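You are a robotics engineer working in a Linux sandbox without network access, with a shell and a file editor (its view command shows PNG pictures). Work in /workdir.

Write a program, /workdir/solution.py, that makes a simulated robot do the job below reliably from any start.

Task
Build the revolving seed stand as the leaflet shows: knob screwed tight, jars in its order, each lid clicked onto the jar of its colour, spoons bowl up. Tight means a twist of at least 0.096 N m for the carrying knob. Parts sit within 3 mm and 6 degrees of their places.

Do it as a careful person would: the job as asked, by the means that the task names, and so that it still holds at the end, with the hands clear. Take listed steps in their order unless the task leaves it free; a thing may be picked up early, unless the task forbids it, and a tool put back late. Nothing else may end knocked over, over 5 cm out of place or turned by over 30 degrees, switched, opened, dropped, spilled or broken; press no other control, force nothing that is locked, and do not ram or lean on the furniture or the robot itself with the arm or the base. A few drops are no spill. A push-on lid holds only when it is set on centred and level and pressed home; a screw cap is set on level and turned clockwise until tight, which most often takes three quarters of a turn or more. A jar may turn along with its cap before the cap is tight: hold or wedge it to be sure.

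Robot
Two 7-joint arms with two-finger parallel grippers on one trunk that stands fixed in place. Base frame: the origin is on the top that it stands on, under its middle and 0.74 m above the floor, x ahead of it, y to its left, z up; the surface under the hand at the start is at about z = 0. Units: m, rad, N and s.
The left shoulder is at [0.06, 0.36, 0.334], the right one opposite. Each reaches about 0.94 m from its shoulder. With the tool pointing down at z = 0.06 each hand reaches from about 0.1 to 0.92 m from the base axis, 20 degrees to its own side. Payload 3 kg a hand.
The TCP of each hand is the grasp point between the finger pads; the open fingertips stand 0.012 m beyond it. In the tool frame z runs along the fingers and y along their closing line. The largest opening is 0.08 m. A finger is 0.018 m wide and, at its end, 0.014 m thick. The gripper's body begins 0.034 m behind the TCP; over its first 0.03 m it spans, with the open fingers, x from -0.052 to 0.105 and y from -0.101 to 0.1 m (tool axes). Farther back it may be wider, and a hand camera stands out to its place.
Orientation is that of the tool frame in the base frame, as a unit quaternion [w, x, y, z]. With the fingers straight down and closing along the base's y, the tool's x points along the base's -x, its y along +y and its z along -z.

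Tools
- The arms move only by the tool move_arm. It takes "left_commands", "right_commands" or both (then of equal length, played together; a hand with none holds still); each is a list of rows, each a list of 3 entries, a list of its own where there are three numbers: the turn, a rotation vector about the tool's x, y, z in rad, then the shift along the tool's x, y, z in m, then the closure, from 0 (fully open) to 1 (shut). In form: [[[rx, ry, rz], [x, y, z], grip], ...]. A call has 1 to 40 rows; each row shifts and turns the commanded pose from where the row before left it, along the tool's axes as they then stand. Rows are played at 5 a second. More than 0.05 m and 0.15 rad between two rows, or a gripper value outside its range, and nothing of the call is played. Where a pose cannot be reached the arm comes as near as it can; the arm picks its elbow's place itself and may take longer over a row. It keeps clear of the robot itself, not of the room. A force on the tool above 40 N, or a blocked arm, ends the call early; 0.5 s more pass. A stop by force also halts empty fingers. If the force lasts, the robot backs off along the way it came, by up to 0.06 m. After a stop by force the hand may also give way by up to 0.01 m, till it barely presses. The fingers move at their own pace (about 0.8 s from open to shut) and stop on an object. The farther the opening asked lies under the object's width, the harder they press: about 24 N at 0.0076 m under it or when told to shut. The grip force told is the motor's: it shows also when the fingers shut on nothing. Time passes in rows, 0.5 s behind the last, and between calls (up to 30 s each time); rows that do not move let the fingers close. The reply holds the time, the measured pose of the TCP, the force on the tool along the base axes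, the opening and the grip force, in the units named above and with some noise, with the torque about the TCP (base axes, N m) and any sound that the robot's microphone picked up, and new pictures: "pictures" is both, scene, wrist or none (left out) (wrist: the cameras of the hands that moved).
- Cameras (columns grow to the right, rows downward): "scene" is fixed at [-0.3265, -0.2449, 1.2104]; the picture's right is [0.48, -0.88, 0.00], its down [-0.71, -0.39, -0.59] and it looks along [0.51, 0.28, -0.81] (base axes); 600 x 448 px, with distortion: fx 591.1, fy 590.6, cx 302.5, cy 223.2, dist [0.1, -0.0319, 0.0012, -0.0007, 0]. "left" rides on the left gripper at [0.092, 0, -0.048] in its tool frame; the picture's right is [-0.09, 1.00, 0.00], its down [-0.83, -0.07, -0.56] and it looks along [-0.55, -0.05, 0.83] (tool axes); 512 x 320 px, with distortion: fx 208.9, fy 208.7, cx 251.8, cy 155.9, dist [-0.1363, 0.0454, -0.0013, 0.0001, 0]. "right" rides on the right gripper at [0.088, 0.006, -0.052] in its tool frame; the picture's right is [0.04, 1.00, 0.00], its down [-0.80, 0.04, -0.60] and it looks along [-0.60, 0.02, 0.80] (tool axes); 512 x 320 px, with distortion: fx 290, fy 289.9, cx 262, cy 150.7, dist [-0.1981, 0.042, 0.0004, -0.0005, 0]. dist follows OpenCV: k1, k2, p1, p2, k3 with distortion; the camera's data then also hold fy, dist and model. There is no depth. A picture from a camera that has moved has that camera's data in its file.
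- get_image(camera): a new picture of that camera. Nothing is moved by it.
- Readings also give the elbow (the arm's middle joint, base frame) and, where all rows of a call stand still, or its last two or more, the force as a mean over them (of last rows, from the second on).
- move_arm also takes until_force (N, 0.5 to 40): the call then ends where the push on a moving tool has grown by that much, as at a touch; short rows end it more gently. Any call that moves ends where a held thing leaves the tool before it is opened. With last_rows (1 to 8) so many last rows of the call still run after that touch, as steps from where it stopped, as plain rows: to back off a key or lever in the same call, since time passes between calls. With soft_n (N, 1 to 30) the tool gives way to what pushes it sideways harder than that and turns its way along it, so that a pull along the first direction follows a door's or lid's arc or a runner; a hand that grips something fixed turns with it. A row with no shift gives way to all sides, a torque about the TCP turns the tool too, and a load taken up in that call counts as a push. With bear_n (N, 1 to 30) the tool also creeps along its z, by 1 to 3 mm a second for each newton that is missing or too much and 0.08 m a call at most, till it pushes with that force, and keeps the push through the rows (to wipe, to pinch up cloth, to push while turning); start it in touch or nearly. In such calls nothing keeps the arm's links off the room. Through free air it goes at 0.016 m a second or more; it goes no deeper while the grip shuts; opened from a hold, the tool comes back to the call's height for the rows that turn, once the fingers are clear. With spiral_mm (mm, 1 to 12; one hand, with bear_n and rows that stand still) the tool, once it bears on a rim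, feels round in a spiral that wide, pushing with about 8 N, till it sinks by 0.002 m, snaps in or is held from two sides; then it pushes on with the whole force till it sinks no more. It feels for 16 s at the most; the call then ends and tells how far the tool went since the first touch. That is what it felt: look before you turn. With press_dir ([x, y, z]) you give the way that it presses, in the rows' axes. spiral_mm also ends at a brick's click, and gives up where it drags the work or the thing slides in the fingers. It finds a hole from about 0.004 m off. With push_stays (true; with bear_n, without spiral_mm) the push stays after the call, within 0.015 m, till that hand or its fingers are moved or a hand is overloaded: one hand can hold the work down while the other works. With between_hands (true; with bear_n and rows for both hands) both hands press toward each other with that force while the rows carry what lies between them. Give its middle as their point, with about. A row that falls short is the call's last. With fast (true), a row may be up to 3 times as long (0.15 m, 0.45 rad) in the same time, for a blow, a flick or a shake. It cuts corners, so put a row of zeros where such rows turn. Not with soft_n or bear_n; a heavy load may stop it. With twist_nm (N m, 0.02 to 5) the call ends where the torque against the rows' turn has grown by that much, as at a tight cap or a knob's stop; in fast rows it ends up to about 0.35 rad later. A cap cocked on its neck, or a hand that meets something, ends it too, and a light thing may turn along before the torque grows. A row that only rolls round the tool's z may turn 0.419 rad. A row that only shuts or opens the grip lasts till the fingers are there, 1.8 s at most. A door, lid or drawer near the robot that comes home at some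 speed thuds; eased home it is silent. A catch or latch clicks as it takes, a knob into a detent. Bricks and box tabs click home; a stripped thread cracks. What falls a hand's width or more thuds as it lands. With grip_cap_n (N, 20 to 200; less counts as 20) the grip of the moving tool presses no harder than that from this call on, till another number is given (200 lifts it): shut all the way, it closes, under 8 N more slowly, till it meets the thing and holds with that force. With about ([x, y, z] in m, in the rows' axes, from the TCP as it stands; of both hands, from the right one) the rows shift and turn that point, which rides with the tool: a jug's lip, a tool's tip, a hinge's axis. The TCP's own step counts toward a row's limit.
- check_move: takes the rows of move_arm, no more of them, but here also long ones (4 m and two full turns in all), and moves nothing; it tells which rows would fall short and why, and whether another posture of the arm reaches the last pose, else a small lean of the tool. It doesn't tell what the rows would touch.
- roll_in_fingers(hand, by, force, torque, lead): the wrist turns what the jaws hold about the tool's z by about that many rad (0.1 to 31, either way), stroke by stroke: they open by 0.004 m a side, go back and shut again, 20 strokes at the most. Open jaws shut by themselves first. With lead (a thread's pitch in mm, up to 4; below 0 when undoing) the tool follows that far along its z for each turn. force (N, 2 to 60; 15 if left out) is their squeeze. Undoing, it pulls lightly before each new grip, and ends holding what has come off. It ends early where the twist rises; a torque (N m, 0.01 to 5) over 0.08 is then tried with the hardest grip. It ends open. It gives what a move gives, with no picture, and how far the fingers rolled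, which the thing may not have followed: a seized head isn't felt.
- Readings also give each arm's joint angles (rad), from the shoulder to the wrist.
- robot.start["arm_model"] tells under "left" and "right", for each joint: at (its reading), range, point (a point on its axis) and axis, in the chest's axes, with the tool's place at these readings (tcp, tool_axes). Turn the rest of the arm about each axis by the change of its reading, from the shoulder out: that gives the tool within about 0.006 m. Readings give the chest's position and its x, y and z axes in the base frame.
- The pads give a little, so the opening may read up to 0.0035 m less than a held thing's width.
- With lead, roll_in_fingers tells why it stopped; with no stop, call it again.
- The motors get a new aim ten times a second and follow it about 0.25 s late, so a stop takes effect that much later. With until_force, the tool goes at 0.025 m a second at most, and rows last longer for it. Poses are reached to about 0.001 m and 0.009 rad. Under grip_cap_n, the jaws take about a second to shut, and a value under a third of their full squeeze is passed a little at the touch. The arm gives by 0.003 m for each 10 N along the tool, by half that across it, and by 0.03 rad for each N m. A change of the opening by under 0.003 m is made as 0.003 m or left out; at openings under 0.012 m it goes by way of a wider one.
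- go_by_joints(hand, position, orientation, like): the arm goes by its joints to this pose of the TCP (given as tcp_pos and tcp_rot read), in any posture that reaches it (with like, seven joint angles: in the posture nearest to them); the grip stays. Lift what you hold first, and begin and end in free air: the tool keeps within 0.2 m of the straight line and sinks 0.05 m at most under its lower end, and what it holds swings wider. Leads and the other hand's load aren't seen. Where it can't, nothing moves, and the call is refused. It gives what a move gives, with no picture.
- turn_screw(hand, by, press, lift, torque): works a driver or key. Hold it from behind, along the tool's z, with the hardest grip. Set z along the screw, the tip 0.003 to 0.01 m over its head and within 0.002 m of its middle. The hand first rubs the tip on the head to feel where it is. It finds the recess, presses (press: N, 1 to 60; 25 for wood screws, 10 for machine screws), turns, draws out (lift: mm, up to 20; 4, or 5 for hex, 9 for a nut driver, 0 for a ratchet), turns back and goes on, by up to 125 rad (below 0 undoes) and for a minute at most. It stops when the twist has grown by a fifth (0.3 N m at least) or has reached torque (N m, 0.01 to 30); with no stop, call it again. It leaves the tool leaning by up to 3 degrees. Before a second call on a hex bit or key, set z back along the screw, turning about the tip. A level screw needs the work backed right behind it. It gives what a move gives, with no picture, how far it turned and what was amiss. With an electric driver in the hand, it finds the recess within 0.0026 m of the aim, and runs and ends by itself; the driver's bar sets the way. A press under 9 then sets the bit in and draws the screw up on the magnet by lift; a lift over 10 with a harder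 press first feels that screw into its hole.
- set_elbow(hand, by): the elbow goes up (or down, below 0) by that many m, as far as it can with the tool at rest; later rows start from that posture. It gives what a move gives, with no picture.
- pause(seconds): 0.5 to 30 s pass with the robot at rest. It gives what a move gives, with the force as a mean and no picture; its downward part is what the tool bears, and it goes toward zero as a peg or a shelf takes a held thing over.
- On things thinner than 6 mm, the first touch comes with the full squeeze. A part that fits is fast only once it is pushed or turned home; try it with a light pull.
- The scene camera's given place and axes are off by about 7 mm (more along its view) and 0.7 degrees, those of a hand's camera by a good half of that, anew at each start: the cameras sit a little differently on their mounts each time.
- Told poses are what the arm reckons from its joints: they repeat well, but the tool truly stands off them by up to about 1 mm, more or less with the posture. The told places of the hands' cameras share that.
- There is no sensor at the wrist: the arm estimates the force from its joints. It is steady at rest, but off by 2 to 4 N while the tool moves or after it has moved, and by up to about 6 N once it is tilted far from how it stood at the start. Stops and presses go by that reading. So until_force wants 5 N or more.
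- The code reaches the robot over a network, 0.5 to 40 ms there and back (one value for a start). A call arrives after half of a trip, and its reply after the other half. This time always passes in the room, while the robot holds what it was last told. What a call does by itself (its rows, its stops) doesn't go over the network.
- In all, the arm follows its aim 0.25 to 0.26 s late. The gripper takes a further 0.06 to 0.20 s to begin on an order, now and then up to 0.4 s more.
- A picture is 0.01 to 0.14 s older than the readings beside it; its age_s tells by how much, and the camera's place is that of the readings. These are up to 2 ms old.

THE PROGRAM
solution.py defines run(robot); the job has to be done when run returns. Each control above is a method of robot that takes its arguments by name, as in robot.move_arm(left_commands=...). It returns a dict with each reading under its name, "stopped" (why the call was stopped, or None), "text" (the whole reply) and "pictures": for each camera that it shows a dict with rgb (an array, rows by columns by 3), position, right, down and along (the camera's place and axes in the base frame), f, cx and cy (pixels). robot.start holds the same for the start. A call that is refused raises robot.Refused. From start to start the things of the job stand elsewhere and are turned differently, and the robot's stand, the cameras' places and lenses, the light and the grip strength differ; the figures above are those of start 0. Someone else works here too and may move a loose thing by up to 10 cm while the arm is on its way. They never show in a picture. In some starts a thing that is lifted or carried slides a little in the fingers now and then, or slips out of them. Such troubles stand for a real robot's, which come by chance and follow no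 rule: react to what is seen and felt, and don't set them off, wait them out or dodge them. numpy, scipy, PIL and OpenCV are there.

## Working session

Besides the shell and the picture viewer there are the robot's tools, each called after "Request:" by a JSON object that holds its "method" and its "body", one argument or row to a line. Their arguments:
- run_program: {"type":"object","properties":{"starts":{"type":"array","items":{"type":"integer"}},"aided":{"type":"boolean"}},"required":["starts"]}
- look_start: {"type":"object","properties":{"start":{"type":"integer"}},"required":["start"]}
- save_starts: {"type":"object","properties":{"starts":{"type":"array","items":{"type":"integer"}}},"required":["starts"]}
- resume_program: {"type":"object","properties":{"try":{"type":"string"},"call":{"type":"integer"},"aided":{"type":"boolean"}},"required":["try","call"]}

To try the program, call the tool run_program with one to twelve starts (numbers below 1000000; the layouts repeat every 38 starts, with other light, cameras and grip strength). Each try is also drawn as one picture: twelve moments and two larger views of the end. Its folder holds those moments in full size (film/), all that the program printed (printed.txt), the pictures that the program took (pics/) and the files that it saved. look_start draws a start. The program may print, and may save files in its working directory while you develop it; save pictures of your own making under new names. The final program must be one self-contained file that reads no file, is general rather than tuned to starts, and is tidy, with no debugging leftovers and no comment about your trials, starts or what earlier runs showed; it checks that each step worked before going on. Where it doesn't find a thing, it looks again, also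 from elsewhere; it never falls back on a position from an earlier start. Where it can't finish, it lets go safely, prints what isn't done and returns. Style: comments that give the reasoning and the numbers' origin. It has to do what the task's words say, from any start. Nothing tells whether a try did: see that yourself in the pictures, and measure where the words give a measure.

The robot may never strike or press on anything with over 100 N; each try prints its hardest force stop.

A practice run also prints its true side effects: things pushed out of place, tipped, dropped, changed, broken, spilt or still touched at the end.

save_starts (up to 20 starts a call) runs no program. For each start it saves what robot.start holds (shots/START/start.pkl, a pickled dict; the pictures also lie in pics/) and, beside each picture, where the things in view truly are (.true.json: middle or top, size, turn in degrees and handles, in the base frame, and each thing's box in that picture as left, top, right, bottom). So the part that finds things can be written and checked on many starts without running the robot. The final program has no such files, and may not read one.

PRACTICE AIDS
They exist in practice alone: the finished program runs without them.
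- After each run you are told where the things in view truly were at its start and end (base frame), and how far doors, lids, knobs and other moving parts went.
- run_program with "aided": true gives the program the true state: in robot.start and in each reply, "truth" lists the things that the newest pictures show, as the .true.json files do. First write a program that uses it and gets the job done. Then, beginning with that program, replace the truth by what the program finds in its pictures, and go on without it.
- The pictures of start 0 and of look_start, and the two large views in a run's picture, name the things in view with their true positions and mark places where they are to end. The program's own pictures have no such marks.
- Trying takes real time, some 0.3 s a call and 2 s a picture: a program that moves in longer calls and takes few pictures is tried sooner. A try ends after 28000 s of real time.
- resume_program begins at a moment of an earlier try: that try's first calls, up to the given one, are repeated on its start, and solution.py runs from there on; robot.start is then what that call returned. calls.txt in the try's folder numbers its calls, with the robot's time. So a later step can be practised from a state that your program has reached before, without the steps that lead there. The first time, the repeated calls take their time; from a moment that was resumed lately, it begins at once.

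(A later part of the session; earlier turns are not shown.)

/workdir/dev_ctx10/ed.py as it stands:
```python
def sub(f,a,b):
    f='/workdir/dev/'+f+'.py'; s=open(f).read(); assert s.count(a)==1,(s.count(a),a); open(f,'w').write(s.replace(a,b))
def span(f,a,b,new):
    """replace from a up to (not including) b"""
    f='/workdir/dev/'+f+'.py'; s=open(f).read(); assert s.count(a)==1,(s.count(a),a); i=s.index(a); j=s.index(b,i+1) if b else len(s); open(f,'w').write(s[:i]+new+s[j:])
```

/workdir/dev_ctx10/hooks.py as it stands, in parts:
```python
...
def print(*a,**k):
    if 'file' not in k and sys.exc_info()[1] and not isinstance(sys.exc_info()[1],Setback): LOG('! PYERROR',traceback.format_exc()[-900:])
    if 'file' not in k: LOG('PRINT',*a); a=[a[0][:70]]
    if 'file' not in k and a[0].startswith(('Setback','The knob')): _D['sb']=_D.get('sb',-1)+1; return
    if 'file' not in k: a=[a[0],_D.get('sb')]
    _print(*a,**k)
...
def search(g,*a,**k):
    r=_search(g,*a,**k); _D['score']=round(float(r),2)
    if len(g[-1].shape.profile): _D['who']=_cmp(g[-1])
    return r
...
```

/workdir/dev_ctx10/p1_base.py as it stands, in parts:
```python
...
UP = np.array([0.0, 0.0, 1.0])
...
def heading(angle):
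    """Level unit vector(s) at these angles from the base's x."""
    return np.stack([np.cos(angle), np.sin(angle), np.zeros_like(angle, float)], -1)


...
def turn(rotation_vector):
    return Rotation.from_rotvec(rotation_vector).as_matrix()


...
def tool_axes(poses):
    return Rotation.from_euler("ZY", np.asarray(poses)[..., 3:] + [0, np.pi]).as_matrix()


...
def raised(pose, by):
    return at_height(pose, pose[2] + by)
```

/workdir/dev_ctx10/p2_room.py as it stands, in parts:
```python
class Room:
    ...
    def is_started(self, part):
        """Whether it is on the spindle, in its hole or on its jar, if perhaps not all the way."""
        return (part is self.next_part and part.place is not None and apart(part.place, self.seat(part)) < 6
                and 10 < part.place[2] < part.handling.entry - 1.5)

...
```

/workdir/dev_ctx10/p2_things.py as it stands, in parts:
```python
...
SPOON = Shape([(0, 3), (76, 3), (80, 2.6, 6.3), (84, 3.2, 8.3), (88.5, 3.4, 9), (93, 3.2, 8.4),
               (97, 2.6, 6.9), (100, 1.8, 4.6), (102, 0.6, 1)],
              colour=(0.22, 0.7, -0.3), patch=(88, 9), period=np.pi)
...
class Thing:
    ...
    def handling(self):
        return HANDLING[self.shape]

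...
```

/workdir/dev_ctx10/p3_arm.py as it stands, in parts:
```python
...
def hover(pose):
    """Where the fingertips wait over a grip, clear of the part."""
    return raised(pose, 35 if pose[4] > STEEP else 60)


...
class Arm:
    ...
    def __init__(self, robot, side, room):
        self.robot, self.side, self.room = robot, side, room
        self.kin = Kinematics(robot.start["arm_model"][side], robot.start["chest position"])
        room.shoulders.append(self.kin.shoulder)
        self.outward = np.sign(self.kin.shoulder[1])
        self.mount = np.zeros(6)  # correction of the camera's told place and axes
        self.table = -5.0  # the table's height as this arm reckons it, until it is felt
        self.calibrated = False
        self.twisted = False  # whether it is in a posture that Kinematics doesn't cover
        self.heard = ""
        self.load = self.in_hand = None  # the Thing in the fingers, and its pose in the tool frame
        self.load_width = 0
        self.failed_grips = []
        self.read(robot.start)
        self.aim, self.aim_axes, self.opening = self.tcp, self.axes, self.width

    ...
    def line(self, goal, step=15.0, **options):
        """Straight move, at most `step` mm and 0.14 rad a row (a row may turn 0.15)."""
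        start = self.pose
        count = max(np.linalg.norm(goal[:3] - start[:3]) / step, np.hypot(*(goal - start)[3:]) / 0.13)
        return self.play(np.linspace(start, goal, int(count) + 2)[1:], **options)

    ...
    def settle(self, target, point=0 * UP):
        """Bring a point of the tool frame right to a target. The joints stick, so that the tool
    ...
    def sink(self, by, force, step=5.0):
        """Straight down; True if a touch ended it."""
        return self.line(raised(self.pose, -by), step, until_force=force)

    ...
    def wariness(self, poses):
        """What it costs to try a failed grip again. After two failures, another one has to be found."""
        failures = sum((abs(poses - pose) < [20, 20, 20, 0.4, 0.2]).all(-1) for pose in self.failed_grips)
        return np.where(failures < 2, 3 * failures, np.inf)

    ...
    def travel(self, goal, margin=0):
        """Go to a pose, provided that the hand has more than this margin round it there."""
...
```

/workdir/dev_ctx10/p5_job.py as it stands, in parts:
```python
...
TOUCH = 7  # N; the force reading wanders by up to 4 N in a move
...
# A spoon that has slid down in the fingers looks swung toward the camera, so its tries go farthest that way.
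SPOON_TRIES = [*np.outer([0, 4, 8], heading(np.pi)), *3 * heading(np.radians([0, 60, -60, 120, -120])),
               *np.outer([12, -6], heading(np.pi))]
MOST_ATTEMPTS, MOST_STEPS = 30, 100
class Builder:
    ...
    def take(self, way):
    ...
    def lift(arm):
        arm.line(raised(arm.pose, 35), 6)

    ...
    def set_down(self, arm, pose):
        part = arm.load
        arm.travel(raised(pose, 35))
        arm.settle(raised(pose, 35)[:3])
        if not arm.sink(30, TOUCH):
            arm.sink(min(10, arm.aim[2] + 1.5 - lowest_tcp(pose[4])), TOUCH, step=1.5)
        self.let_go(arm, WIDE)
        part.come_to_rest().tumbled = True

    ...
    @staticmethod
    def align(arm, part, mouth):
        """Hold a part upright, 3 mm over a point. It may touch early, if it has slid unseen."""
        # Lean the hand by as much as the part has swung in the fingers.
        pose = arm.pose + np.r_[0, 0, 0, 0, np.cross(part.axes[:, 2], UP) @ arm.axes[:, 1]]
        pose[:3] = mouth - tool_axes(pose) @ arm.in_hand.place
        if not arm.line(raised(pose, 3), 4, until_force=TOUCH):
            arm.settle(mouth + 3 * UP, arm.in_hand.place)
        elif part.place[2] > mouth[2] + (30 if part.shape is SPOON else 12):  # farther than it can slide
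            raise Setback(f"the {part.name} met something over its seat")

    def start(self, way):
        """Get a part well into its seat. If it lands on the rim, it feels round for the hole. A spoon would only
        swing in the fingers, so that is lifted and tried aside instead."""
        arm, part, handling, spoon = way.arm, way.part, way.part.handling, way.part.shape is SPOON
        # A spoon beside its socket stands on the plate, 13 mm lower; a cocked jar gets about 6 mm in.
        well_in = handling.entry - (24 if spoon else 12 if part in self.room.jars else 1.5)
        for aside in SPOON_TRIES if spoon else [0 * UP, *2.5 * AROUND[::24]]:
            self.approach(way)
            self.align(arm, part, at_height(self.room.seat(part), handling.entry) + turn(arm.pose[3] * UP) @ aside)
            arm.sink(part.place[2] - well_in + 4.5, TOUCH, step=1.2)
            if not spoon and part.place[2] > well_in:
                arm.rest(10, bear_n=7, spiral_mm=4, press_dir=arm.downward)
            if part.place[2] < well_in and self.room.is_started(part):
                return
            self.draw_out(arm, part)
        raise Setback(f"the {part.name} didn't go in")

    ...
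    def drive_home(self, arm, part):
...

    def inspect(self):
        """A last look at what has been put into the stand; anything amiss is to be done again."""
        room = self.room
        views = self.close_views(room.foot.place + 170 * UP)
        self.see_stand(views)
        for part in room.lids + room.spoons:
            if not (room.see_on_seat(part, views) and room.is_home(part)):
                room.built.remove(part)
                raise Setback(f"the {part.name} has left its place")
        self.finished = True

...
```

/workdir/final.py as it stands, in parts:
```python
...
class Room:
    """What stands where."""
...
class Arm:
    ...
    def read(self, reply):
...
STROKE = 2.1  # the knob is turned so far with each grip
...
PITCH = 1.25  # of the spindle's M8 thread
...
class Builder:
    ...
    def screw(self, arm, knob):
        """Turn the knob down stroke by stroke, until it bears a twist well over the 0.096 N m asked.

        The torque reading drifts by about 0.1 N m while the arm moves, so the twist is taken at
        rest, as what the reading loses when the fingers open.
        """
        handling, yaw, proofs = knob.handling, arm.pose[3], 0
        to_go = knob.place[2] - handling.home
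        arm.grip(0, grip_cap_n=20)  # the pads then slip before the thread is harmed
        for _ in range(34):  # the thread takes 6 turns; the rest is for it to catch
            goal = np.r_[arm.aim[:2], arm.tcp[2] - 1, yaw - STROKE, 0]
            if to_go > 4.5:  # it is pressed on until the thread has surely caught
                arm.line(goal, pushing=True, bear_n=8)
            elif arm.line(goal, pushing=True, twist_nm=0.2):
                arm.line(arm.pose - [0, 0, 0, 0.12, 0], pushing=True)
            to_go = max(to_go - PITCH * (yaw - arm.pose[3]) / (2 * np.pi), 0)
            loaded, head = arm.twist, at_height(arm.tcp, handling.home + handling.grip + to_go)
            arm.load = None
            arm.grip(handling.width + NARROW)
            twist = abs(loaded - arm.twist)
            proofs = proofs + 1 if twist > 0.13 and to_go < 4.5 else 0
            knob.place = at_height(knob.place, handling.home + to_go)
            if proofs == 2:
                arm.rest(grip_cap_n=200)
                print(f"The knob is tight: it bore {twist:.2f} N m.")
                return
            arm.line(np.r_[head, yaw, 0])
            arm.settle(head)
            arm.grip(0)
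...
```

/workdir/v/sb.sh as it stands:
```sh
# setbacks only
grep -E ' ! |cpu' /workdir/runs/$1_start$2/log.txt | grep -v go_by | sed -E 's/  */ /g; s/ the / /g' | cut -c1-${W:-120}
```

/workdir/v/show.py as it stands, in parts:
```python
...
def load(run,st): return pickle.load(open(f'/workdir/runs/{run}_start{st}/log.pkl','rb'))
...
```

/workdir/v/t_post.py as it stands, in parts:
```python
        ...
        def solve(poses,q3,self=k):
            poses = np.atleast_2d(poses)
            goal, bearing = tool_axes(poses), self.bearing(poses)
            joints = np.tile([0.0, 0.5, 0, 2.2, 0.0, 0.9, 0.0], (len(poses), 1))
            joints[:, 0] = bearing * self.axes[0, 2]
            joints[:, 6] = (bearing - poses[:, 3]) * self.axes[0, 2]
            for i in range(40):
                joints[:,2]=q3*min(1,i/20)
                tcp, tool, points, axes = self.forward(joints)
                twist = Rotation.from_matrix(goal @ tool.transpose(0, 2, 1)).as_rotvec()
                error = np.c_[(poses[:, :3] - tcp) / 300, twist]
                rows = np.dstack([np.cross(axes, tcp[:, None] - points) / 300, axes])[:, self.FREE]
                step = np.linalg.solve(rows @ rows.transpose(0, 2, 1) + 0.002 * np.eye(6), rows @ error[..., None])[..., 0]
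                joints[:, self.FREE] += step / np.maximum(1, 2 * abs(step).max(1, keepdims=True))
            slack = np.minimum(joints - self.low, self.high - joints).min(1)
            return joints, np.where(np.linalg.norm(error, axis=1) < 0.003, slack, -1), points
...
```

```bash
cd /workdir && W=130 sh v/sb.sh 049 33 | head -8; grep -n "===" runs/049_start33/log.txt | sed -E 's/  */ /g' | cut -c1-140 | sed -n 8,16p
```

```text
 125 148.9 ! approach stand isn't where it was score -0.02 foot[347.5 73.1 -0. ]t0.0 err[61.5 -6.9 0.7]T0
 603 659.2 ! set_down left arm finds no clear way score 0.48 knob[ 318.4 -160.1 11.9]t86.0 err[-0.3 0.2 1.1]T86
 710 767.9 ! set_down left arm finds no clear way score 0.47 knob[ 318.3 -158.6 11.9]t86.0 err[-0.6 0.7 1.1]T86
 821 879.7 ! set_down left arm finds no clear way score 0.5 knob[ 318.1 -158.2 11.9]t86.0 err[-0.5 0.2 1.1]T86
 932 990.7 ! set_down left arm finds no clear way score 0.5 knob[ 318.5 -157.8 11.9]t86.0 err[-0.3 0.5 1.1]T86
1034 1098.7 ! set_down left arm finds no clear way score 0.49 knob[ 318.1 -158.3 11.9]t86.0 err[-0.5 0.1 1.1]T86
1138 1209.8 ! set_down left arm finds no clear way score 0.5 knob[ 318.1 -159. 11.9]t86.0 err[-0.5 0.3 1.1]T86
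1244 1320.9 ! set_down left arm finds no clear way score 0.5 knob[ 318.1 -159.2 11.9]t86.0 err[-0.7 0.1 1.1]T86
477: 690 745.3 > take === knob left [ 296.1 -118.6 16.2 -1.1 -0.4] -> [ 288. -126. 47.2 -3.7 1.1] seat=False
553: 801 856.7 > take === knob left [ 295. -118.6 16.2 -1. -0.4] -> [ 288. -126. 47.2 -3.7 1.1] seat=False
628: 911 966.8 > take === knob left [ 295.6 -117.6 16.2 -1. -0.4] -> [ 288. -126. 47.2 -3.7 1.1] seat=False
697:1015 1076.6 > take === knob left [ 294.9 -118.9 16.2 -1. -0.4] -> [ 288. -126. 47.2 -3.7 1.1] seat=False
766:1119 1187.5 > take === knob left [ 294.9 -119.8 16.2 -1. -0.4] -> [ 288. -126. 47.2 -3.7 1.1] seat=False
834:1223 1296.2 > take === knob left [ 294.9 -119.7 16.2 -1. -0.4] -> [ 288. -126. 47.2 -3.7 1.1] seat=False
903:1328 1412.2 > take === knob left [ 294.9 -119.7 16.2 -1. -0.4] -> [ 288. -126. 47.2 -3.7 1.1] seat=False
973:1434 1526.0 > take === knob left [ 294.9 -119.7 16.2 -1. -0.4] -> [ 291. -129. 47.2 -3.7 1.1] seat=False
1039:1536 1633.7 > take === knob left [ 295.9 -120.1 16.2 -1. -0.4] -> [ 288. -126. 47.2 -3.7 1.1] seat=False
```

```bash
cd /workdir && for d in runs/04[0-9]_start*; do grep -B12 "< see_load.*spoon" $d/log.txt | awk -v d=$d '/ w [0-9]/{for(i=1;i<=NF;i++) if($i=="w") w=$(i+1)} /< see_load/{sub(/.*see_load [0-9.]* /,""); print d, "w", w, $0}' | sed -E 's/  */ /g; s/runs.//' ; done > /tmp/sp.txt; wc -l /tmp/sp.txt; python3 - <<'E'
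import re,numpy as np
last=None
for l in open('/tmp/sp.txt'):
    m=re.search(r'(\S+) w (\S+) \[([^\]]*)\] \[([^\]]*)\] (spoon \d)\[[^\]]*\]t(\S+) err\[([^\]]*)\]T(\d+)',l)
    if not m: continue
    e=np.array(m[7].split(),float); w=float(m[2])
    key=(m[1],m[5])
    if (abs(e[2])>3 and abs(e[2])<30) or w<5.6 or w>6.3:
        if key!=last: print(m[1],m[5],w,m[3],'t',m[6],e,'T',m[8])
        last=key
E
```

```text
134 /tmp/sp.txt
045_start11 spoon 3 5.4 -5.58 -0.15 72.23 t 3.5 [-0.4  0.8 -0.2] T 3
045_start14 spoon 1 4.9 -2.63 0.7 71.95 t 2.3 [-0.3  0.3  1.1] T 1
045_start14 spoon 3 4.9 -0.56 0.27 72.38 t 0.5 [-0.7  1.4  0.3] T 0
045_start17 spoon 1 5.2  0.31 -0.28 72.32 t 0.2 [-0.4  0.2  0.2] T 1
045_start18 spoon 1 4.9 -47.77 -0. 52.45 t 0.4 [-0.1 -1.9  0.4] T 0
045_start18 spoon 3 4.3  7.86 -0.71 14.67 t 92.1 [ 1.5 -0.8 -1.4] T 89
045_start32 spoon 1 4.4 -0.39 2.01 71.65 t 1.6 [ 0.9 -0.  26.2] T 3
045_start35 spoon 2 5.3  0.28 -0.33 72.19 t 0.5 [-0.8  0.6  0.3] T 0
045_start35 spoon 3 5.0 -0.63 -0.21 72.35 t 0.4 [ 0.9  1.5 -0.6] T 1
045_start8 spoon 1 5.9 -1.17 0.43 69.52 t 1.2 [-0.2 -0.3  3.1] T 1
045_start8 spoon 3 5.2 -0.18 -0.01 71.98 t 0.4 [-0.8 -0.5  0.9] T 0
045_start9 spoon 1 5.1 -0.13 -0.77 72.19 t 0.6 [-1.1 -0.9  0.5] T 1
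045_start9 spoon 2 5.4  1.54 -0. 71.29 t 1.1 [-1.7 -0.7  8.8] T 4
045_start9 spoon 3 4.6 54.69 0.25 39.66 t 84.8 [-0.7 -1.5 -1.6] T 90
049_start20 spoon 1 5.0 -3.14 -0.01 72.25 t 2.7 [ 0.4 -0.3  0.2] T 2
049_start28 spoon 1 4.5 47.33 -0. 46.96 t 0.4 [-0.8 -0.3  1.5] T 1
049_start33 spoon 1 5.0 -0.28 0. 71.56 t 0.8 [ 0.8 -0.7  1.3] T 1
049_start34 spoon 1 5.0  3.71 -0. 71.8  t 2.6 [-0.3  0.2  0.7] T 2
049_start34 spoon 2 4.8 -0.4 -0. 71.72 t 0.6 [-0.5  1.2  0.7] T 0
049_start34 spoon 3 4.8  0.8 -0.39 71.67 t 1.0 [ 0.2 -0.7  1.1] T 0
049_start38 spoon 2 4.9  0.13 0. 72.33 t 0.2 [-0.7  0.4  0.2] T 0
049_start40 spoon 1 5.1  0.84 0. 71.9  t 1.0 [-0.7 -0.3  0.5] T 1
049_start40 spoon 2 5.1 -0.45 0. 71.95 t 0.7 [-0.4 -0.1 -0.2] T 0
049_start40 spoon 3 5.1  0.22 -0. 71.69 t 0.1 [-1.1  0.2  0. ] T 0
049_start41 spoon 1 5.0  3.26 -3.61 72.25 t 3.9 [ 0.6 -1.9  5.7] T 3
049_start41 spoon 2 5.0 -1.3 0. 72.44 t 1.2 [ 0.4 -0.7 -0.4] T 1
049_start42 spoon 1 5.3  3.38 -0.01 72.04 t 2.9 [ 1.  -0.3  0.5] T 3
049_start43 spoon 1 5.0  1.7 -0. 71.72 t 1.4 [ 0.5 -0.4  0.7] T 2
049_start43 spoon 3 5.2  7.99 -0.17 71.54 t 6.3 [-1.4 -0.6  0.9] T 5
049_start44 spoon 2 5.0 13.06 4.02 70.33 t 11.0 [-0.8 -1.3 17.4] T 4
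049_start44 spoon 3 4.3 48.47 0. 45.79 t 3.1 [-0.3  0.1  0.4] T 1
```

```bash
cd /workdir && sed -i 's/failed_grips/failed_poses/g' dev/p*.py && python3 - <<'E'
import sys; sys.path.insert(0,'/workdir/dev'); from ed import *
sub('p3_arm','"""What it costs to try a failed grip again. After two failures, another one has to be found."""','"""What it costs to try a failed pose again. After two failures, another one has to be found."""')
span('p5_job','        arm.failed_poses.append(way.pick)  # until it has worked','    def inspect','''        failed_before = arm.failed_poses
        arm.failed_poses = [*failed_before, way.pick]  # until it has worked
        self.take(way)
        if not way.to_seat:
            arm.failed_poses.append(way.drop)
            self.lift(arm)
            self.set_down(arm, way.drop)
        elif not self.room.is_started(part):
            self.lift(arm)
            self.start(way)
        arm.failed_poses = failed_before
        if way.to_seat:
            self.drive_home(arm, part)

''')
sub('p5_job','''        part = arm.load
        arm.travel(raised(pose, 35))
        arm.settle(raised(pose, 35)[:3])
        if not arm.sink(30, TOUCH):''','''        part, above = arm.load, hover(pose)
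        arm.travel(above)
        arm.settle(above[:3])
        if not arm.sink(above[2] - pose[2] - 5, TOUCH):''')
span('p5_job','    def align(arm, part, mouth):','        if not arm.line(raised(pose, 3)','''    def align(arm, part, mouth, aside):
        """Hold a part upright, 3 mm over a point or a little aside. It may touch early, if it has slid unseen."""
        # Lean the hand by as much as the part has swung in the fingers. A spoon's tip is aside only by such a swing.
        axis, mouth = part.axes[:, 2] + aside / part.handling.grip * (part.shape is SPOON), mouth + aside
        pose = arm.pose + np.r_[0, 0, 0, 0, np.cross(axis, UP) @ arm.axes[:, 1]]
        pose[:3] = mouth - tool_axes(pose) @ arm.in_hand.place
''')
sub('p5_job','handling.entry) + turn(arm.pose[3] * UP) @ aside)','handling.entry), turn(arm.pose[3] * UP) @ aside)')
sub('p5_job','''SPOON_TRIES = [*np.outer([0, 4, 8], heading(np.pi)), *3 * heading(np.radians([0, 60, -60, 120, -120])),
               *np.outer([12, -6], heading(np.pi))]''','''SPOON_TRIES = [*np.outer([0, 4, 8, 12], heading(np.pi)), *3 * heading(np.radians([0, 60, -60, 120, -120])),
               *np.outer([16, -6], heading(np.pi))]''')
E
grep -n "isn't home" runs/049_start*/log.txt | sed -E 's/  */ /g' | cut -c1-170 | head; grep -n "see_on_seat" runs/049_start31/log.txt | sed -E 's/  */ /g' | cut -c1-130 | head -12; grep -n "ON_STAND\|ON_TABLE =\|IN_SEAT =" dev/p2_vision.py dev/p2_things.py
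```

```text
runs/049_start31/log.txt:817:1136 1081.0 ! drive_home the yellow jar isn't home score 0.63 yellow jar[389.3 17.4 34.3]t0.2 err[-1.6 0.5 4.3]T0
runs/049_start31/log.txt:818:1136 1081.0 PRINT Setback: the yellow jar isn't home.
runs/049_start31/log.txt:1636:2154 1537.9 ! drive_home the spoon 1 isn't home score 0.67 spoon 1[376.7 63.4 33.8]t0.6 err[-0.8 -0.9 3.8]T0
runs/049_start31/log.txt:1637:2154 1537.9 PRINT Setback: the spoon 1 isn't home.
runs/049_start43/log.txt:131: 186 196.1 ! drive_home the bearing isn't home score 0.74 bearing[379.2 84.4 21.1]t3.3 err[-0. -0.7 1.1]T2
runs/049_start43/log.txt:132: 186 196.1 PRINT Setback: the bearing isn't home.
112: 165 190.8 < see_on_seat True 0.8 bearing[350.9 19.8 17.3]t1.4 err[ 0.8 -0.3 1.4]T1
176: 245 274.7 < see_on_seat True 0.6 dish[350.3 19.7 26. ]t0.4 err[ 1.3 -0.3 0.1]T0
372: 493 394.2 < see_on_seat True 0.68 sleeve[347.3 20. 45.9]t1.8 err[-0.5 -0.1 2.4]T0
420: 559 457.4 < see_on_seat True 0.64 plate[348.8 20.4 60.1]t0.4 err[0.7 0.4 1.2]T0
653: 906 897.9 < see_on_seat True 0.75 knob[349.2 19.7 80.8]t0.2 err[ 0.2 -0.3 0.7]T0
707: 983 958.2 < see_on_seat True 0.72 green jar[327.2 -14.7 31.9]t0.3 err[1.1 0.3 1.9]T0
772:1071 1018.5 < see_on_seat True 0.74 pink jar[331.2 59.3 29.7]t0.6 err[ 0. 1. -0.2]T0
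815:1136 1081.0 < see_on_seat True 0.68 yellow jar[390.4 17.3 33.1]t0.3 err[-0.5 0.4 3.1]T0
841:1169 1111.6 < see_on_seat True 0.61 yellow jar[391.3 15.8 33.3]t1.1 err[ 0.7 -1.6 3.4]T0
864:1203 1151.7 < see_on_seat True 0.62 yellow jar[392.5 19.3 31.8]t0.8 err[0.3 1. 1.8]T0
967:1324 1216.4 < see_on_seat True 0.65 green lid[328.2 -13.5 86.5]t1.1 err[1.1 1.6 2.5]T0
1523:2007 1405.7 < see_on_seat True 0.65 pink lid[331.2 58. 83.9]t1.2 err[ 0.2 0.9 -0. ]T0
dev/p2_vision.py:8:ON_TABLE = (10, 10, 0.05, 0.001, 0.001, 0.3)
dev/p2_vision.py:9:IN_SEAT = (10, 10, 0.3, 0.03, 0.03, 0.3)
dev/p2_vision.py:10:ON_STAND = (10, 10, 0.2, 0.001, 0.001, 0.3)
```

```bash
cd /workdir && python3 - <<'E'
import re,glob,numpy as np
homes={}
import sys; sys.path.insert(0,'.')
import final as F
R=F.Room(); H={p.name:p.handling.home for p in R.parts}
rows=[]
for f in sorted(glob.glob('runs/04[5-9]_start*/log.txt')):
    L=open(f).read().split('\n')
    for i,l in enumerate(L):
        m=re.search(r'see_on_seat True \S+ ([a-z \d]+)\[([^\]]*)\]t(\S+) err\[([^\]]*)\]',l)
        if not m: continue
        z=float(m[2].split()[2]); e=float(m[4].split()[2])
        n=re.search(r'see_stand \S+ foot\[([^\]]*)\]',L[i+1])
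        if n: rows.append((f[5:16],m[1],z-H[m[1]],z-e-H[m[1]],float(n[1].split()[2])))
print(len(rows))
for r in rows:
    if r[2]>2.6 or r[3]>2: print(r[0],r[1],'seen %.1f true %.1f foot %.1f'%r[2:])
a=np.array([r[2:] for r in rows]); print(np.corrcoef(a[:,0]-a[:,1],a[:,2])[0,1], np.percentile(a[:,2],[1,50,99]))
E
grep -n "Not done\|PRINT" runs/049_start42/log.txt runs/049_start31/log.txt | sed -E 's/  */ /g' | cut -c1-130 | awk '{k=$0; sub(/.*PRINT/,"",k); c[k]++} END{for(k in c) print c[k],k}'
```

```text
575
045_start14 bearing seen 3.8 true 4.3 foot -0.3
045_start14 bearing seen 5.2 true 4.3 foot -0.2
045_start14 bearing seen 4.5 true 4.3 foot -0.3
045_start14 bearing seen 4.8 true 4.3 foot -0.3
045_start14 bearing seen 4.5 true 4.3 foot -0.4
045_start14 bearing seen 5.2 true 4.3 foot -0.3
045_start14 bearing seen 5.0 true 4.3 foot -0.2
045_start14 bearing seen 4.4 true 4.3 foot -0.3
045_start14 bearing seen 5.8 true 4.3 foot -0.1
045_start14 bearing seen 3.6 true 4.3 foot -0.3
045_start17 bearing seen 2.2 true 2.3 foot -0.0
045_start18 spoon 1 seen 17.6 true 0.6 foot 1.4
045_start18 spoon 1 seen 5.9 true 0.6 foot 1.2
045_start18 spoon 1 seen 2.9 true 0.4 foot 1.7
045_start18 spoon 3 seen 3.2 true 0.6 foot 1.7
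045_start32 spoon 1 seen 27.6 true 0.2 foot 1.0
045_start35 pink lid seen 2.9 true 1.5 foot 1.4
045_start8/ bearing seen 6.3 true 5.3 foot 0.1
045_start8/ bearing seen 6.6 true 5.3 foot 0.2
045_start8/ bearing seen 6.3 true 5.3 foot 0.4
045_start8/ bearing seen 6.2 true 5.3 foot 0.3
045_start8/ bearing seen 6.3 true 5.3 foot 0.3
045_start8/ bearing seen 6.1 true 5.3 foot 0.3
045_start8/ bearing seen 5.7 true 5.3 foot 0.2
045_start8/ bearing seen 8.4 true 5.3 foot 0.3
045_start8/ bearing seen 8.5 true 5.3 foot 0.5
045_start8/ bearing seen 7.9 true 5.3 foot 0.7
045_start8/ bearing seen 7.2 true 4.3 foot 0.9
045_start8/ spoon 2 seen 18.5 true 0.3 foot 1.2
045_start9/ spoon 3 seen 3.1 true 0.8 foot 2.5
045_start9/ spoon 1 seen 3.2 true 0.5 foot 2.0
048_start23 yellow lid seen 2.9 true 0.9 foot 3.3
048_start27 spoon 2 seen 2.7 true 0.9 foot 2.3
048_start29 spoon 1 seen 6.7 true 0.6 foot -0.3
048_start8/ bearing seen 2.8 true 2.3 foot -0.2
048_start8/ knob seen 3.4 true 4.1 foot -0.7
049_start20 green jar seen 3.1 true -0.2 foot 2.2
049_start20 spoon 2 seen 3.0 true -0.2 foot 3.4
049_start31 yellow jar seen 3.8 true 0.7 foot 3.7
049_start31 yellow jar seen 4.0 true 0.6 foot 3.6
049_start31 green lid seen 3.5 true 1.0 foot 4.2
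049_start31 spoon 1 seen 4.4 true 0.7 foot 3.9
049_start31 spoon 1 seen 3.6 true 0.6 foot 3.7
049_start31 spoon 2 seen 3.0 true 0.7 foot 3.9
049_start31 spoon 3 seen 4.2 true 0.7 foot 4.8
049_start31 yellow lid seen 4.4 true 1.0 foot 4.5
049_start31 yellow lid seen 3.4 true 0.9 foot 4.1
049_start31 yellow lid seen 3.7 true 1.0 foot 4.4
049_start31 yellow lid seen 3.7 true 0.9 foot 4.3
049_start31 yellow lid seen 3.4 true 0.9 foot 4.4
049_start31 yellow lid seen 3.6 true 0.9 foot 4.2
049_start31 yellow lid seen 4.5 true 1.0 foot 4.2
049_start31 yellow lid seen 3.5 true 1.0 foot 4.4
049_start31 yellow lid seen 3.4 true 0.9 foot 4.3
049_start31 yellow lid seen 3.0 true 0.9 foot 4.4
049_start31 yellow lid seen 2.7 true 0.9 foot 4.0
049_start31 yellow lid seen 4.1 true 1.0 foot 4.1
049_start31 yellow lid seen 3.3 true 0.9 foot 4.0
049_start31 yellow lid seen 3.8 true 1.0 foot 4.0
049_start31 yellow lid seen 3.4 true 1.0 foot 4.3
049_start31 yellow lid seen 2.8 true 0.9 foot 3.7
049_start31 yellow lid seen 3.6 true 0.9 foot 4.1
049_start31 yellow lid seen 3.6 true 0.9 foot 4.2
049_start31 yellow lid seen 4.5 true 0.9 foot 4.2
049_start31 yellow lid seen 6.2 true 0.9 foot 4.1
049_start34 spoon 2 seen 3.4 true 0.1 foot 2.9
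049_start34 spoon 3 seen 3.5 true 0.2 foot 2.7
049_start40 spoon 1 seen 3.1 true 0.5 foot 1.3
049_start43 bearing seen 4.8 true 3.7 foot 0.3
049_start43 bearing seen 4.6 true 7.7 foot 0.3
049_start44 spoon 1 seen 2.7 true 1.0 foot 4.0
0.14055444205997192 [-2.426  0.5    4.326]
1  Setback: the yellow jar isn't home.
2  Setback: the yellow lid has left its place.
1  The knob is tight: it bore 0.28 N m.
56  Setback: no hand can go on with the yellow lid.
1  Setback: the spoon 1 isn't home.
1  The knob is tight: it bore 0.23 N m.
2  Not done: yellow lid
```

```bash
cd /workdir && grep -n "see_on_seat\|felt\|calibrate\|PRINT" runs/048_start8/log.txt | sed -E 's/  */ /g' | cut -c1-130 | head -22; python3 - <<'E'
import pickle,numpy as np
P=pickle.load(open('/workdir/runs/048_start8/log.pkl','rb'))
last={}
for p in P:
    for t in p['truth'] or []: last[t['name']]=(p['n'],np.round(np.array(t['centre'])*1000,1),t['tilt'])
for k,v in last.items(): print(k,v)
E
```

```text
34: 64 63.8 > calibrate [ 0.04 0.76 -6.6 3.6 -2.86 4.2 ]
50: 86 104.5 < calibrate ('right', np.float64(-8.6), array([-1.36, -0.18, -4.55, 1.67, -1.67, 1.33]))
109: 162 195.5 < lower felt -1.9
117: 174 203.6 < see_on_seat True 0.83 bearing[342.2 77.3 19.1]t1.3 err[0.1 0.3 0.5]T1
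120: 186 209.9 > calibrate [-2.56 1.34 -5.45 -1.99 1.92 -4.8 ]
136: 208 262.0 < calibrate ('left', np.float64(-8.8), array([-1.64, 0.01, -2.82, -1.54, 0.28, -2.92]))
180: 264 330.0 < lower felt -0.9
188: 276 338.6 < see_on_seat True 0.61 dish[339.7 78.2 24.8]t0.3 err[-1.3 1.2 -1. ]T0
308: 408 420.2 < lower felt -0.6
316: 420 427.5 < see_on_seat True 0.68 sleeve[340.2 77.9 42.1]t1.9 err[-0.7 -0.2 -1. ]T0
382: 497 474.8 < lower felt -0.5
390: 509 481.7 < see_on_seat True 0.65 plate[341.2 78. 59.8]t0.1 err[0.2 0. 1.2]T0
557: 755 777.3 PRINT The knob is tight: it bore 0.15 N m.
558: 755 777.3 < screw felt 3.2
566: 767 783.9 < see_on_seat True 0.75 knob[340.2 78.1 83.2]t1.1 err[-1.5 0.7 -0.7]T0
682: 952 895.2 < lower felt 3.0
690: 964 901.9 < see_on_seat True 0.69 green jar[344.6 120. 29.9]t0.1 err[-0.4 0.1 0.3]T0
726:1018 960.6 < lower felt 0.1
734:1030 967.5 < see_on_seat True 0.65 pink jar[375.3 53.4 29.6]t0.6 err[-0.5 0.6 -0.2]T0
769:1086 1024.8 < lower felt 0.3
777:1098 1032.0 < see_on_seat True 0.68 yellow jar[300.9 58.8 29.3]t0.3 err[-1. 0.8 -0.5]T0
840:1183 1093.4 < click felt 0.8
iron stand foot (1706, array([342.,  77.,  36.]), 0)
thrust bearing (1706, array([341.,  77.,  12.]), 0)
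turning dish (1706, array([341.,  77.,  26.]), 0)
spacer sleeve (1706, array([341.,  77.,  42.]), 0)
jar plate (1706, array([341.,  77.,  60.]), 0)
green seed jar (1706, array([343., 120.,  52.]), 0)
yellow seed jar (1706, array([303.,  58.,  52.]), 0)
pink seed jar (1706, array([377.,  53.,  52.]), 0)
seed spoon (1706, array([341.,  23.,  72.]), 3)
carrying knob (1706, array([342.,  77., 104.]), 0)
green jar lid (1706, array([343., 120.,  81.]), 0)
yellow jar lid (1706, array([303.,  58.,  81.]), 0)
pink jar lid (1706, array([377.,  53.,  81.]), 0)
spoon block (1660, array([ 437., -260.,    7.]), 0)
steel canister lid (1487, array([ 638., -521.,   91.]), 0)
leaflet (1706, array([652.,  11., 123.]), 0)
```

```bash
cd /workdir && cat > v/ends.py <<'E'
import pickle,sys,glob,numpy as np,re
for d in sorted(sum((glob.glob(f'/workdir/runs/{r}_start*') for r in sys.argv[1:]),[])):
    try: P=pickle.load(open(d+'/log.pkl','rb'))
    except Exception: continue
    last={}
    for p in P:
        for t in p['truth'] or []: last[t['name']]=np.array(t['centre'])*1000
    z=lambda n:round(last[n][2]-last['iron stand foot'][2])
    k=re.findall(r'bore (\S+)|screw felt (\S+)',open(d+'/log.txt').read())
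    print(d[14:],[z(n) for n in('thrust bearing','turning dish','jar plate','carrying knob')],[a or b for a,b in k])
E
python3 v/ends.py 045 046 047 048 049; sed -n 425,558p runs/048_start8/log.txt | sed -E 's/  */ /g' | cut -c1-130 | tail -42
```

```text
045_start10 [-24, -10, 24, 64] ['0.24', '0.0']
045_start11 [-24, -10, 24, 64] ['0.26', '0.0']
045_start14 [-24, -10, 24, 64] ['0.16', '0.0']
045_start16 [-24, -10, -40, -36] []
045_start17 [-25, -11, 23, 63] ['0.28', '0.0']
045_start18 [-24, -10, 24, 64] ['0.19', '0.6']
045_start32 [-25, -11, 23, 63] ['0.32', '0.0']
045_start35 [-25, -11, 23, 63] ['0.23', '1.0']
045_start8 [-24, -10, 24, 64] ['0.14', '0.0']
045_start9 [-24, -10, 24, 64] ['0.25', '0.0']
 716 702.8 . l 1 [340.9 77.9 124.3] F [ 0. 2. -3.] M 0.04 w 38.1 0.1 
 717 704.1 . l 1 [341. 77.7 124.1] F [ 3. 4. -3.] M 0.21 w 28.9 18.6 
 718 708.1 . l 17 {'bear_n': 8} [340.9 76.9 123.6] F [-4. 2. 7.] M 0.06 w 28.9 19.4 
 719 709.5 . l 1 [340.8 77. 123.5] F [-2. 1. -2.] M 0.06 w 38.1 0.1 
 720 713.5 . l 17 [340.6 77.5 120.5] F [-0. 0. -2.] M 0.05 w 38.1 0.1 
 721 714.2 . l 1 [340.7 76.6 123.3] F [-0. -0. -2.] M 0.0 w 38.1 0.1 
 722 715.0 . l 1 [340.8 76.6 123.4] F [-0. -1. -2.] M 0.02 w 38.1 0.1 
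 723 716.3 . l 1 [340.6 77. 124. ] F [-0. 0. -2.] M -0.03 w 28.9 17.2 
 724 720.3 . l 17 {'bear_n': 8} [341. 77.8 123.4] F [-4. 5. 8.] M 0.17 w 28.9 18.6 
 725 721.6 . l 1 [341. 77.8 123.3] F [-0. 0. -2.] M 0.16 w 38.1 0.0 
 726 725.6 . l 17 [340.5 77.7 120.6] F [ 0. 0. -2.] M 0.1 w 38.1 0.0 
 727 726.3 . l 1 [341.4 78. 122.5] F [-0. 1. -2.] M 0.06 w 38.1 0.0 
 728 727.0 . l 1 [341.4 78. 123.5] F [-0. 0. -2.] M 0.08 w 38.1 0.1 
 729 728.2 . l 1 [341.4 77.9 123.5] F [ 3. 2. -2.] M 0.06 w 29.2 17.4 
 730 732.1 . l 17 {'bear_n': 8} [341.1 76.7 123. ] F [-1. -0. 12.] M 0.06 w 29.2 18.3 
 731 733.5 . l 1 [341.1 76.6 122.9] F [ 2. 1. -1.] M 0.02 w 38.1 0.2 
 732 737.4 . l 17 [340.6 76.8 118.3] F [-1. 2. -2.] M 0.1 w 38.1 0.1 
 733 738.2 . l 1 [341.7 77.2 121.7] F [-1. 2. -1.] M -0.04 w 38.1 0.1 
 734 738.9 . l 1 [341. 75.8 123. ] F [-0. 1. -2.] M -0.1 w 38.1 0.0 
 735 739.6 . l 1 [340.6 77. 123. ] F [ 0. 1. -2.] M -0.04 w 38.1 0.1 
 736 740.4 . l 1 [341.8 77.2 123.9] F [-0. 0. -2.] M 0.07 w 38.1 0.0 
 737 741.5 . l 1 [341.3 77.5 123.7] F [-1. 4. -2.] M -0.06 w 28.9 17.7 
 738 744.0 . l 17 {'twist_nm': 0.2} [341.3 77.3 123.5] F [-1. 2. -1.] M 0.08 w 28.9 17.3 stopped in row 8 (left hand): the torque 
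 739 744.8 . l 1 [341.3 77.3 123.5] F [-2. -0. -2.] M 0.02 w 28.9 17.8 
 740 745.7 . l 1 [341.3 77.3 123.4] F [-2. -1. -3.] M 0.04 w 37.7 0.1 
 741 747.6 . l 7 [341.1 77.2 123.4] F [ 2. 0. -3.] M 0.02 w 37.7 0.0 
 742 749.0 . l 1 [341. 77.3 123.4] F [ 2. -0. -3.] M 0.0 w 28.9 18.9 
 743 753.0 . l 17 {'twist_nm': 0.2} [341.1 77.2 123.1] F [ 0. 0. -1.] M 0.12 w 28.9 18.8 stopped in row 12 (left hand): the torque
 744 753.7 . l 1 [341. 77.1 123.1] F [ 1. 2. -1.] M -0.02 w 28.9 18.8 
 745 755.1 . l 1 [341. 77.1 123. ] F [ 1. 2. -2.] M -0.04 w 37.7 0.1 
 746 757.9 . l 11 [340.9 77.2 122.9] F [ 1. -0. -1.] M 0.09 w 37.7 0.1 
 747 759.0 . l 1 [340.9 77.2 122.9] F [ 1. -0. -0.] M 0.1 w 29.2 17.7 
 748 763.0 . l 17 {'twist_nm': 0.2} [341.1 77.4 122.1] F [-2. 2. 2.] M 0.03 w 29.2 18.5 
 749 763.9 . l 1 [341. 77.4 121.3] F [-1. 1. -1.] M 0.17 w 38.1 0.1 
 750 767.9 . l 17 [340.5 77.3 121.3] F [-0. 1. -2.] M 0.05 w 38.1 0.1 
 751 768.6 . l 1 [341.5 77.7 122. ] F [-1. 0. -2.] M 0.0 w 38.1 0.1 
 752 769.9 . l 1 [341.4 77.8 122. ] F [-1. 1. -2.] M 0.05 w 28.9 18.1 
 753 775.1 . l 17 {'twist_nm': 0.2} [341. 76.8 121.7] F [-1. -0. 1.] M 0.08 w 28.9 18.1 
 754 776.5 . l 1 [341.5 77.3 120.6] F [-1. 1. -2.] M -0.07 w 37.7 0.2 
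 755 777.3 . l 1 {'grip_cap_n': 200} [341.5 77.3 120.6] F [-1. 1. -2.] M -0.09 w 37.7 0.0 
 755 777.3 PRINT The knob is tight: it bore 0.15 N m.
 755 777.3 < screw felt 3.2Traceback (most recent call last):
  File "/workdir/v/ends.py", line 10, in <module>
    print(d[14:],[z(n) for n in('thrust bearing','turning dish','jar plate','carrying knob')],[a or b for a,b in k])
                  ~^^^
  File "/workdir/v/ends.py", line 8, in <lambda>
    z=lambda n:round(last[n][2]-last['iron stand foot'][2])
                     ~~~~^^^
KeyError: 'thrust bearing'
```

```bash
cd /workdir && sed -i "s/z=lambda n:round(last\[n\]\[2\]-last\['iron stand foot'\]\[2\])/z=lambda n:round(last[n][2]-last['iron stand foot'][2]) if n in last else None/" v/ends.py && python3 v/ends.py 047 048 049 | tr -d "',"; python3 - <<'E'
import re,glob
for f in sorted(glob.glob('/workdir/runs/04[7-9]_start*/log.txt')):
    L=[l for l in open(f).read().split('\n')]
    out=[]
    M=lambda l: float(re.search(r' M (\S+)',l)[1])
    for i,l in enumerate(L):
        if 'twist_nm' in l:
            s=re.search(r'stopped in row (\d+)',l)
            try: out.append(f"[r{s[1]} {M(l)*100:.0f} {M(L[i+1])*100:.0f}>{M(L[i+2])*100:.0f}]" if s else f"{(M(l)-M(L[i+1]))*100:.0f}")
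            except Exception: out.append('?')
    print(f[14:25],' '.join(out))
E
```

```text
047_start10 [-24 -10 24 64] [0.20 0.0]
047_start16 [-24 -10 24 64] [0.17 0.0]
048_start19 [-24 -10 24 64] [0.15 0.1]
048_start20 [-25 -11 23 63] [0.20 0.0]
048_start21 [-24 -10 24 64] [0.17 0.0]
048_start23 [-24 -10 24 64] [0.21 0.1]
048_start24 [-24 -10 24 64] [0.27 0.0]
048_start25 [-24 -10 24 64] [0.20 0.0]
048_start26 [-25 -11 23 63] [0.32 0.1]
048_start27 [-24 -10 24 64] [0.18 0.0]
048_start28 [-41 -37 -36 -32] []
048_start29 [-24 -10 24 64] [0.22 0.0]
048_start30 [-25 -11 23 63] [0.17 0.0]
048_start8 [-24 -10 24 68] [0.15 3.2]
049_start20 [-25 -11 23 63] [0.14 0.0]
049_start28 [-25 -11 23 63] [0.30 0.0]
049_start31 [-24 -10 24 64] [0.23 0.0]
049_start33 [-24 -10 24 64] [0.25 0.5]
049_start34 [-25 -11 23 63] [0.22 0.5]
049_start36 [-25 -11 23 63] [0.16 0.3]
049_start38 [-24 -10 24 64] [0.26 0.0]
049_start40 [-24 -10 24 64] [0.33 0.0]
049_start41 [-25 -11 23 63] [0.15 0.0]
049_start42 [-24 -10 24 64] [0.28 0.0]
049_start43 [-24 -10 24 64] [0.25 0.0]
049_start44 [-24 -10 24 64] [0.14 0.0]
047_start10 5 [r4 0 -9>-11] 3 -8 [r3 -15 -23>-22] 4 -3 -2 1 [r4 -18 -16>-12] 2 10 [r9 -12 -9>-8] [r15 -24 0>-20] [r2 -15 11>-9]
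047_start16 3 -1 -1 1 [r15 -4 -5>-6] 5 3 3 -1 9 [r3 -17 14>-8] [r2 -9 11>-6]
048_start19 9 -2 -5 -1 [r4 -7 -10>-8] -1 1 4 -5 -2 [r6 -11 -8>-7] [r7 -23 11>-5] [r2 -21 5>-10]
048_start20 [r17 13 16>17] -9 5 [r4 15 14>13] -3 -1 [r4 5 -3>-2] -2 [r3 1 -3>-2] -3 [r9 7 13>16] [r14 11 13>14] [r11 16 9>9] -1 [r6 -3 18>5] [r2 -4 25>1] [r2 15 30>20] [r2 6 33>14] [r2 8 23>3]
048_start21 -11 11 11 -4 -2 [r13 26 4>6] -4 -2 [r3 28 25>26] [r16 13 12>14] -2 7 [r4 13 47>29] [r3 5 24>7]
048_start23 -2 -1 -4 14 -3 -7 -2 [r8 -9 -23>-21] -1 1 [r11 -18 1>-16] [r2 -23 2>-19]
048_start24 [r17 -21 -26>-28] -10 -4 -2 -12 [r7 -3 -15>-13] [r3 -2 4>4] 2 [r4 -18 -20>-21] -1 [r3 -8 -10>-8] 2 -2 [r17 -35 5>-11] [r2 -16 17>-10]
048_start25 0 10 5 7 [r13 17 15>18] [r7 23 19>19] [r3 0 18>17] -2 -1 [r6 -5 -2>0] -2 0 [r6 8 25>15] [r3 2 19>1] [r2 1 35>15]
048_start26 12 1 6 -14 4 -3 [r14 -6 -19>-19] 2 [r6 3 3>3] -1 [r17 -10 7>-14] [r2 -13 25>-7]
048_start27 0 -4 -9 0 7 -2 1 3 -4 [r15 -5 2>-5] [r5 -13 8>-2] [r9 -7 14>-2] [r2 -10 10>-8]
048_start28 
048_start29 -1 -1 3 2 -1 0 [r3 7 -1>0] 0 0 -5 -5 [r14 -12 14>2] [r3 -10 44>12] [r2 -2 30>8]
048_start30 [r10 21 26>26] -1 [r9 26 19>20] 0 1 -5 1 2 0 0 13 [r4 5 28>15] [r2 0 20>3]
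048_start8/ [r8 8 2>4] [r12 12 -2>-4] -14 15
049_start20 [r4 10 -10>-10] -2 -4 -1 [r6 14 10>6] [r4 4 11>9] -2 [r7 6 7>7] -3 [r16 18 8>11] 2 -1 [r16 9 15>3] [r2 5 14>7] [r3 -15 27>1] [r2 5 16>6] [r2 7 22>13] [r2 -18 19>0] [r2 -9 24>12] [r2 -4 26>15] [r2 2 29>13] [r2 -3 22>8]
049_start28 -3 -7 [r6 24 14>16] 2 -1 -3 0 0 [r4 -1 4>3] 4 [r4 16 15>18] 6 [r6 -8 18>2] [r2 13 55>25]
049_start31 [r15 5 4>2] -6 [r3 -1 -20>-19] -12 [r6 1 -17>-17] 0 [r4 -8 -7>-14] -2 -2 -13 -3 -6 [r7 -4 3>-7] [r3 -3 14>6] [r2 16 18>-4] [r2 -9 29>6]
049_start33 -15 [r3 -15 8>5] 11 6 [r7 24 1>1] 2 [r3 3 -7>-6] -4 13 [r2 8 -6>-5] 0 [r16 18 3>1] [r3 -20 31>20] [r3 -11 18>3] [r2 5 28>3]
049_start34 [r8 7 14>13] -3 3 -2 -1 4 [r14 15 12>14] -7 [r4 19 14>14] 5 [r9 -6 27>10] [r3 -3 32>10]
049_start36 [r15 2 0>1] [r3 -18 -23>-23] 0 [r14 -15 -2>-3] [r4 -3 -18>-16] 2 -2 [r6 -2 -18>-19] -2 -5 3 -5 [r3 -4 -14>-14] [r7 -26 -12>-27] [r3 -18 6>-10]
049_start38 0 -4 [r3 6 14>14] -5 [r11 -4 -9>-7] [r12 -6 -4>-5] 0 [r3 6 -12>-9] 1 [r8 12 -2>-2] 11 [r7 10 10>14] -3 [r9 11 15>9] 2 [r2 -2 22>3] [r4 -17 9>-17]
049_start40 [r3 -3 -14>-12] [r5 -4 0>-1] 2 [r7 -3 -13>-14] -2 0 1 -2 2 3 5 [r3 -1 -15>-14] 13 [r3 -8 6>-21] [r2 -28 44>11]
049_start41 0 -4 1 -3 3 0 0 6 4 0 [r17 7 21>7] [r2 -5 18>3]
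049_start42 [r4 -7 12>10] 7 6 -2 2 -2 -2 8 4 -1 -12 [r11 -16 -11>-20] [r5 -13 24>4] [r2 -10 7>-21]
049_start43 1 -2 [r6 -9 -8>-10] 1 -2 -7 -1 -9 -9 -10 [r11 -11 24>11] [r2 -1 34>9] [r2 -11 21>-4]
049_start44 -1 3 -5 1 0 -8 3 -4 3 [r9 5 12>9] [r3 7 2>4] 9 [r4 14 32>22] [r3 -9 32>17] [r2 -14 20>14] [r5 2 18>-1] [r2 -6 24>12] [r3 -10 26>7] [r2 -2 27>13]
```

```bash
cd /workdir && python3 - <<'E'
import sys; sys.path.insert(0,'/workdir/dev'); from ed import *
sub('p5_job','''        The torque reading drifts by about 0.1 N m while the arm moves, so the twist is taken at
        rest, as what the reading loses when the fingers open.''','''        The torque reading jumps by up to 0.2 N m while the arm moves, so a stop alone proves nothing.
        The twist is taken at rest, as what the reading loses when the fingers open, and it has to show twice.''')
sub('p5_job','range(34)','range(40)')
sub('p5_job','''            to_go = max(to_go - PITCH * (yaw - arm.pose[3]) / (2 * np.pi), 0)
''','''            turned = yaw - arm.pose[3]
            to_go = max(to_go - PITCH * turned / (2 * np.pi), 0)
''')
sub('p5_job','proofs = proofs + 1 if twist > 0.13 and to_go < 4.5 else 0','proofs = proofs + (twist > 0.13) if turned < 0.4 * STROKE else 0')
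E
python3 - <<'E'
import re,glob,numpy as np,collections
import sys; sys.path.insert(0,'/workdir')
import final as F
R=F.Room(); H={p.name:p.handling.home for p in R.parts}
D=collections.defaultdict(list)
for f in sorted(glob.glob('/workdir/runs/04[5-9]_start*/log.txt')):
    L=open(f).read().split('\n')
    for i,l in enumerate(L):
        m=re.search(r'see_on_seat True \S+ ([a-z \d]+)\[([^\]]*)\]t(\S+) err\[([^\]]*)\]',l)
        if not m: continue
        z=float(m[2].split()[2]); e=float(m[4].split()[2])
        n=re.search(r'see_stand \S+ foot\[([^\]]*)\]',L[i+1])
        if n and z-e-H[m[1]]<2: D[m[1].split()[0 if 'spoon' in m[1] else -1]].append((z-H[m[1]],float(n[1].split()[2])))
for k,v in D.items():
    v=np.array(v); print(k,len(v),np.sort(v[:,0]-v[:,1])[-5:].round(1),np.sort(v[:,0]-v[:,1].clip(0))[-5:].round(1))
E
```

```text
bearing 33 [1.6 1.7 1.8 1.8 2.2] [1.5 1.6 1.8 1.8 2.2]
dish 35 [-0.2 -0.2  0.7  1.2  2. ] [-0.2 -0.2  0.7  1.2  2. ]
sleeve 34 [0.3 0.4 0.4 0.5 0.7] [-0.2  0.1  0.3  0.4  0.5]
plate 34 [1.8 1.9 2.  2.1 2.1] [1.6 1.6 1.8 1.9 2. ]
knob 33 [1.3 1.4 1.6 1.8 1.9] [0.5 0.6 0.6 0.8 1. ]
jar 103 [1.9 1.9 2.  2.1 2.6] [0.9 0.9 1.  1.1 1.3]
lid 152 [2.1 2.1 2.4 2.4 2.6] [1.8 1.8 1.9 2.  2.1]
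spoon 125 [ 4.7  7.  16.2 17.3 26.6] [ 4.7  6.7 16.2 17.3 26.6]
```

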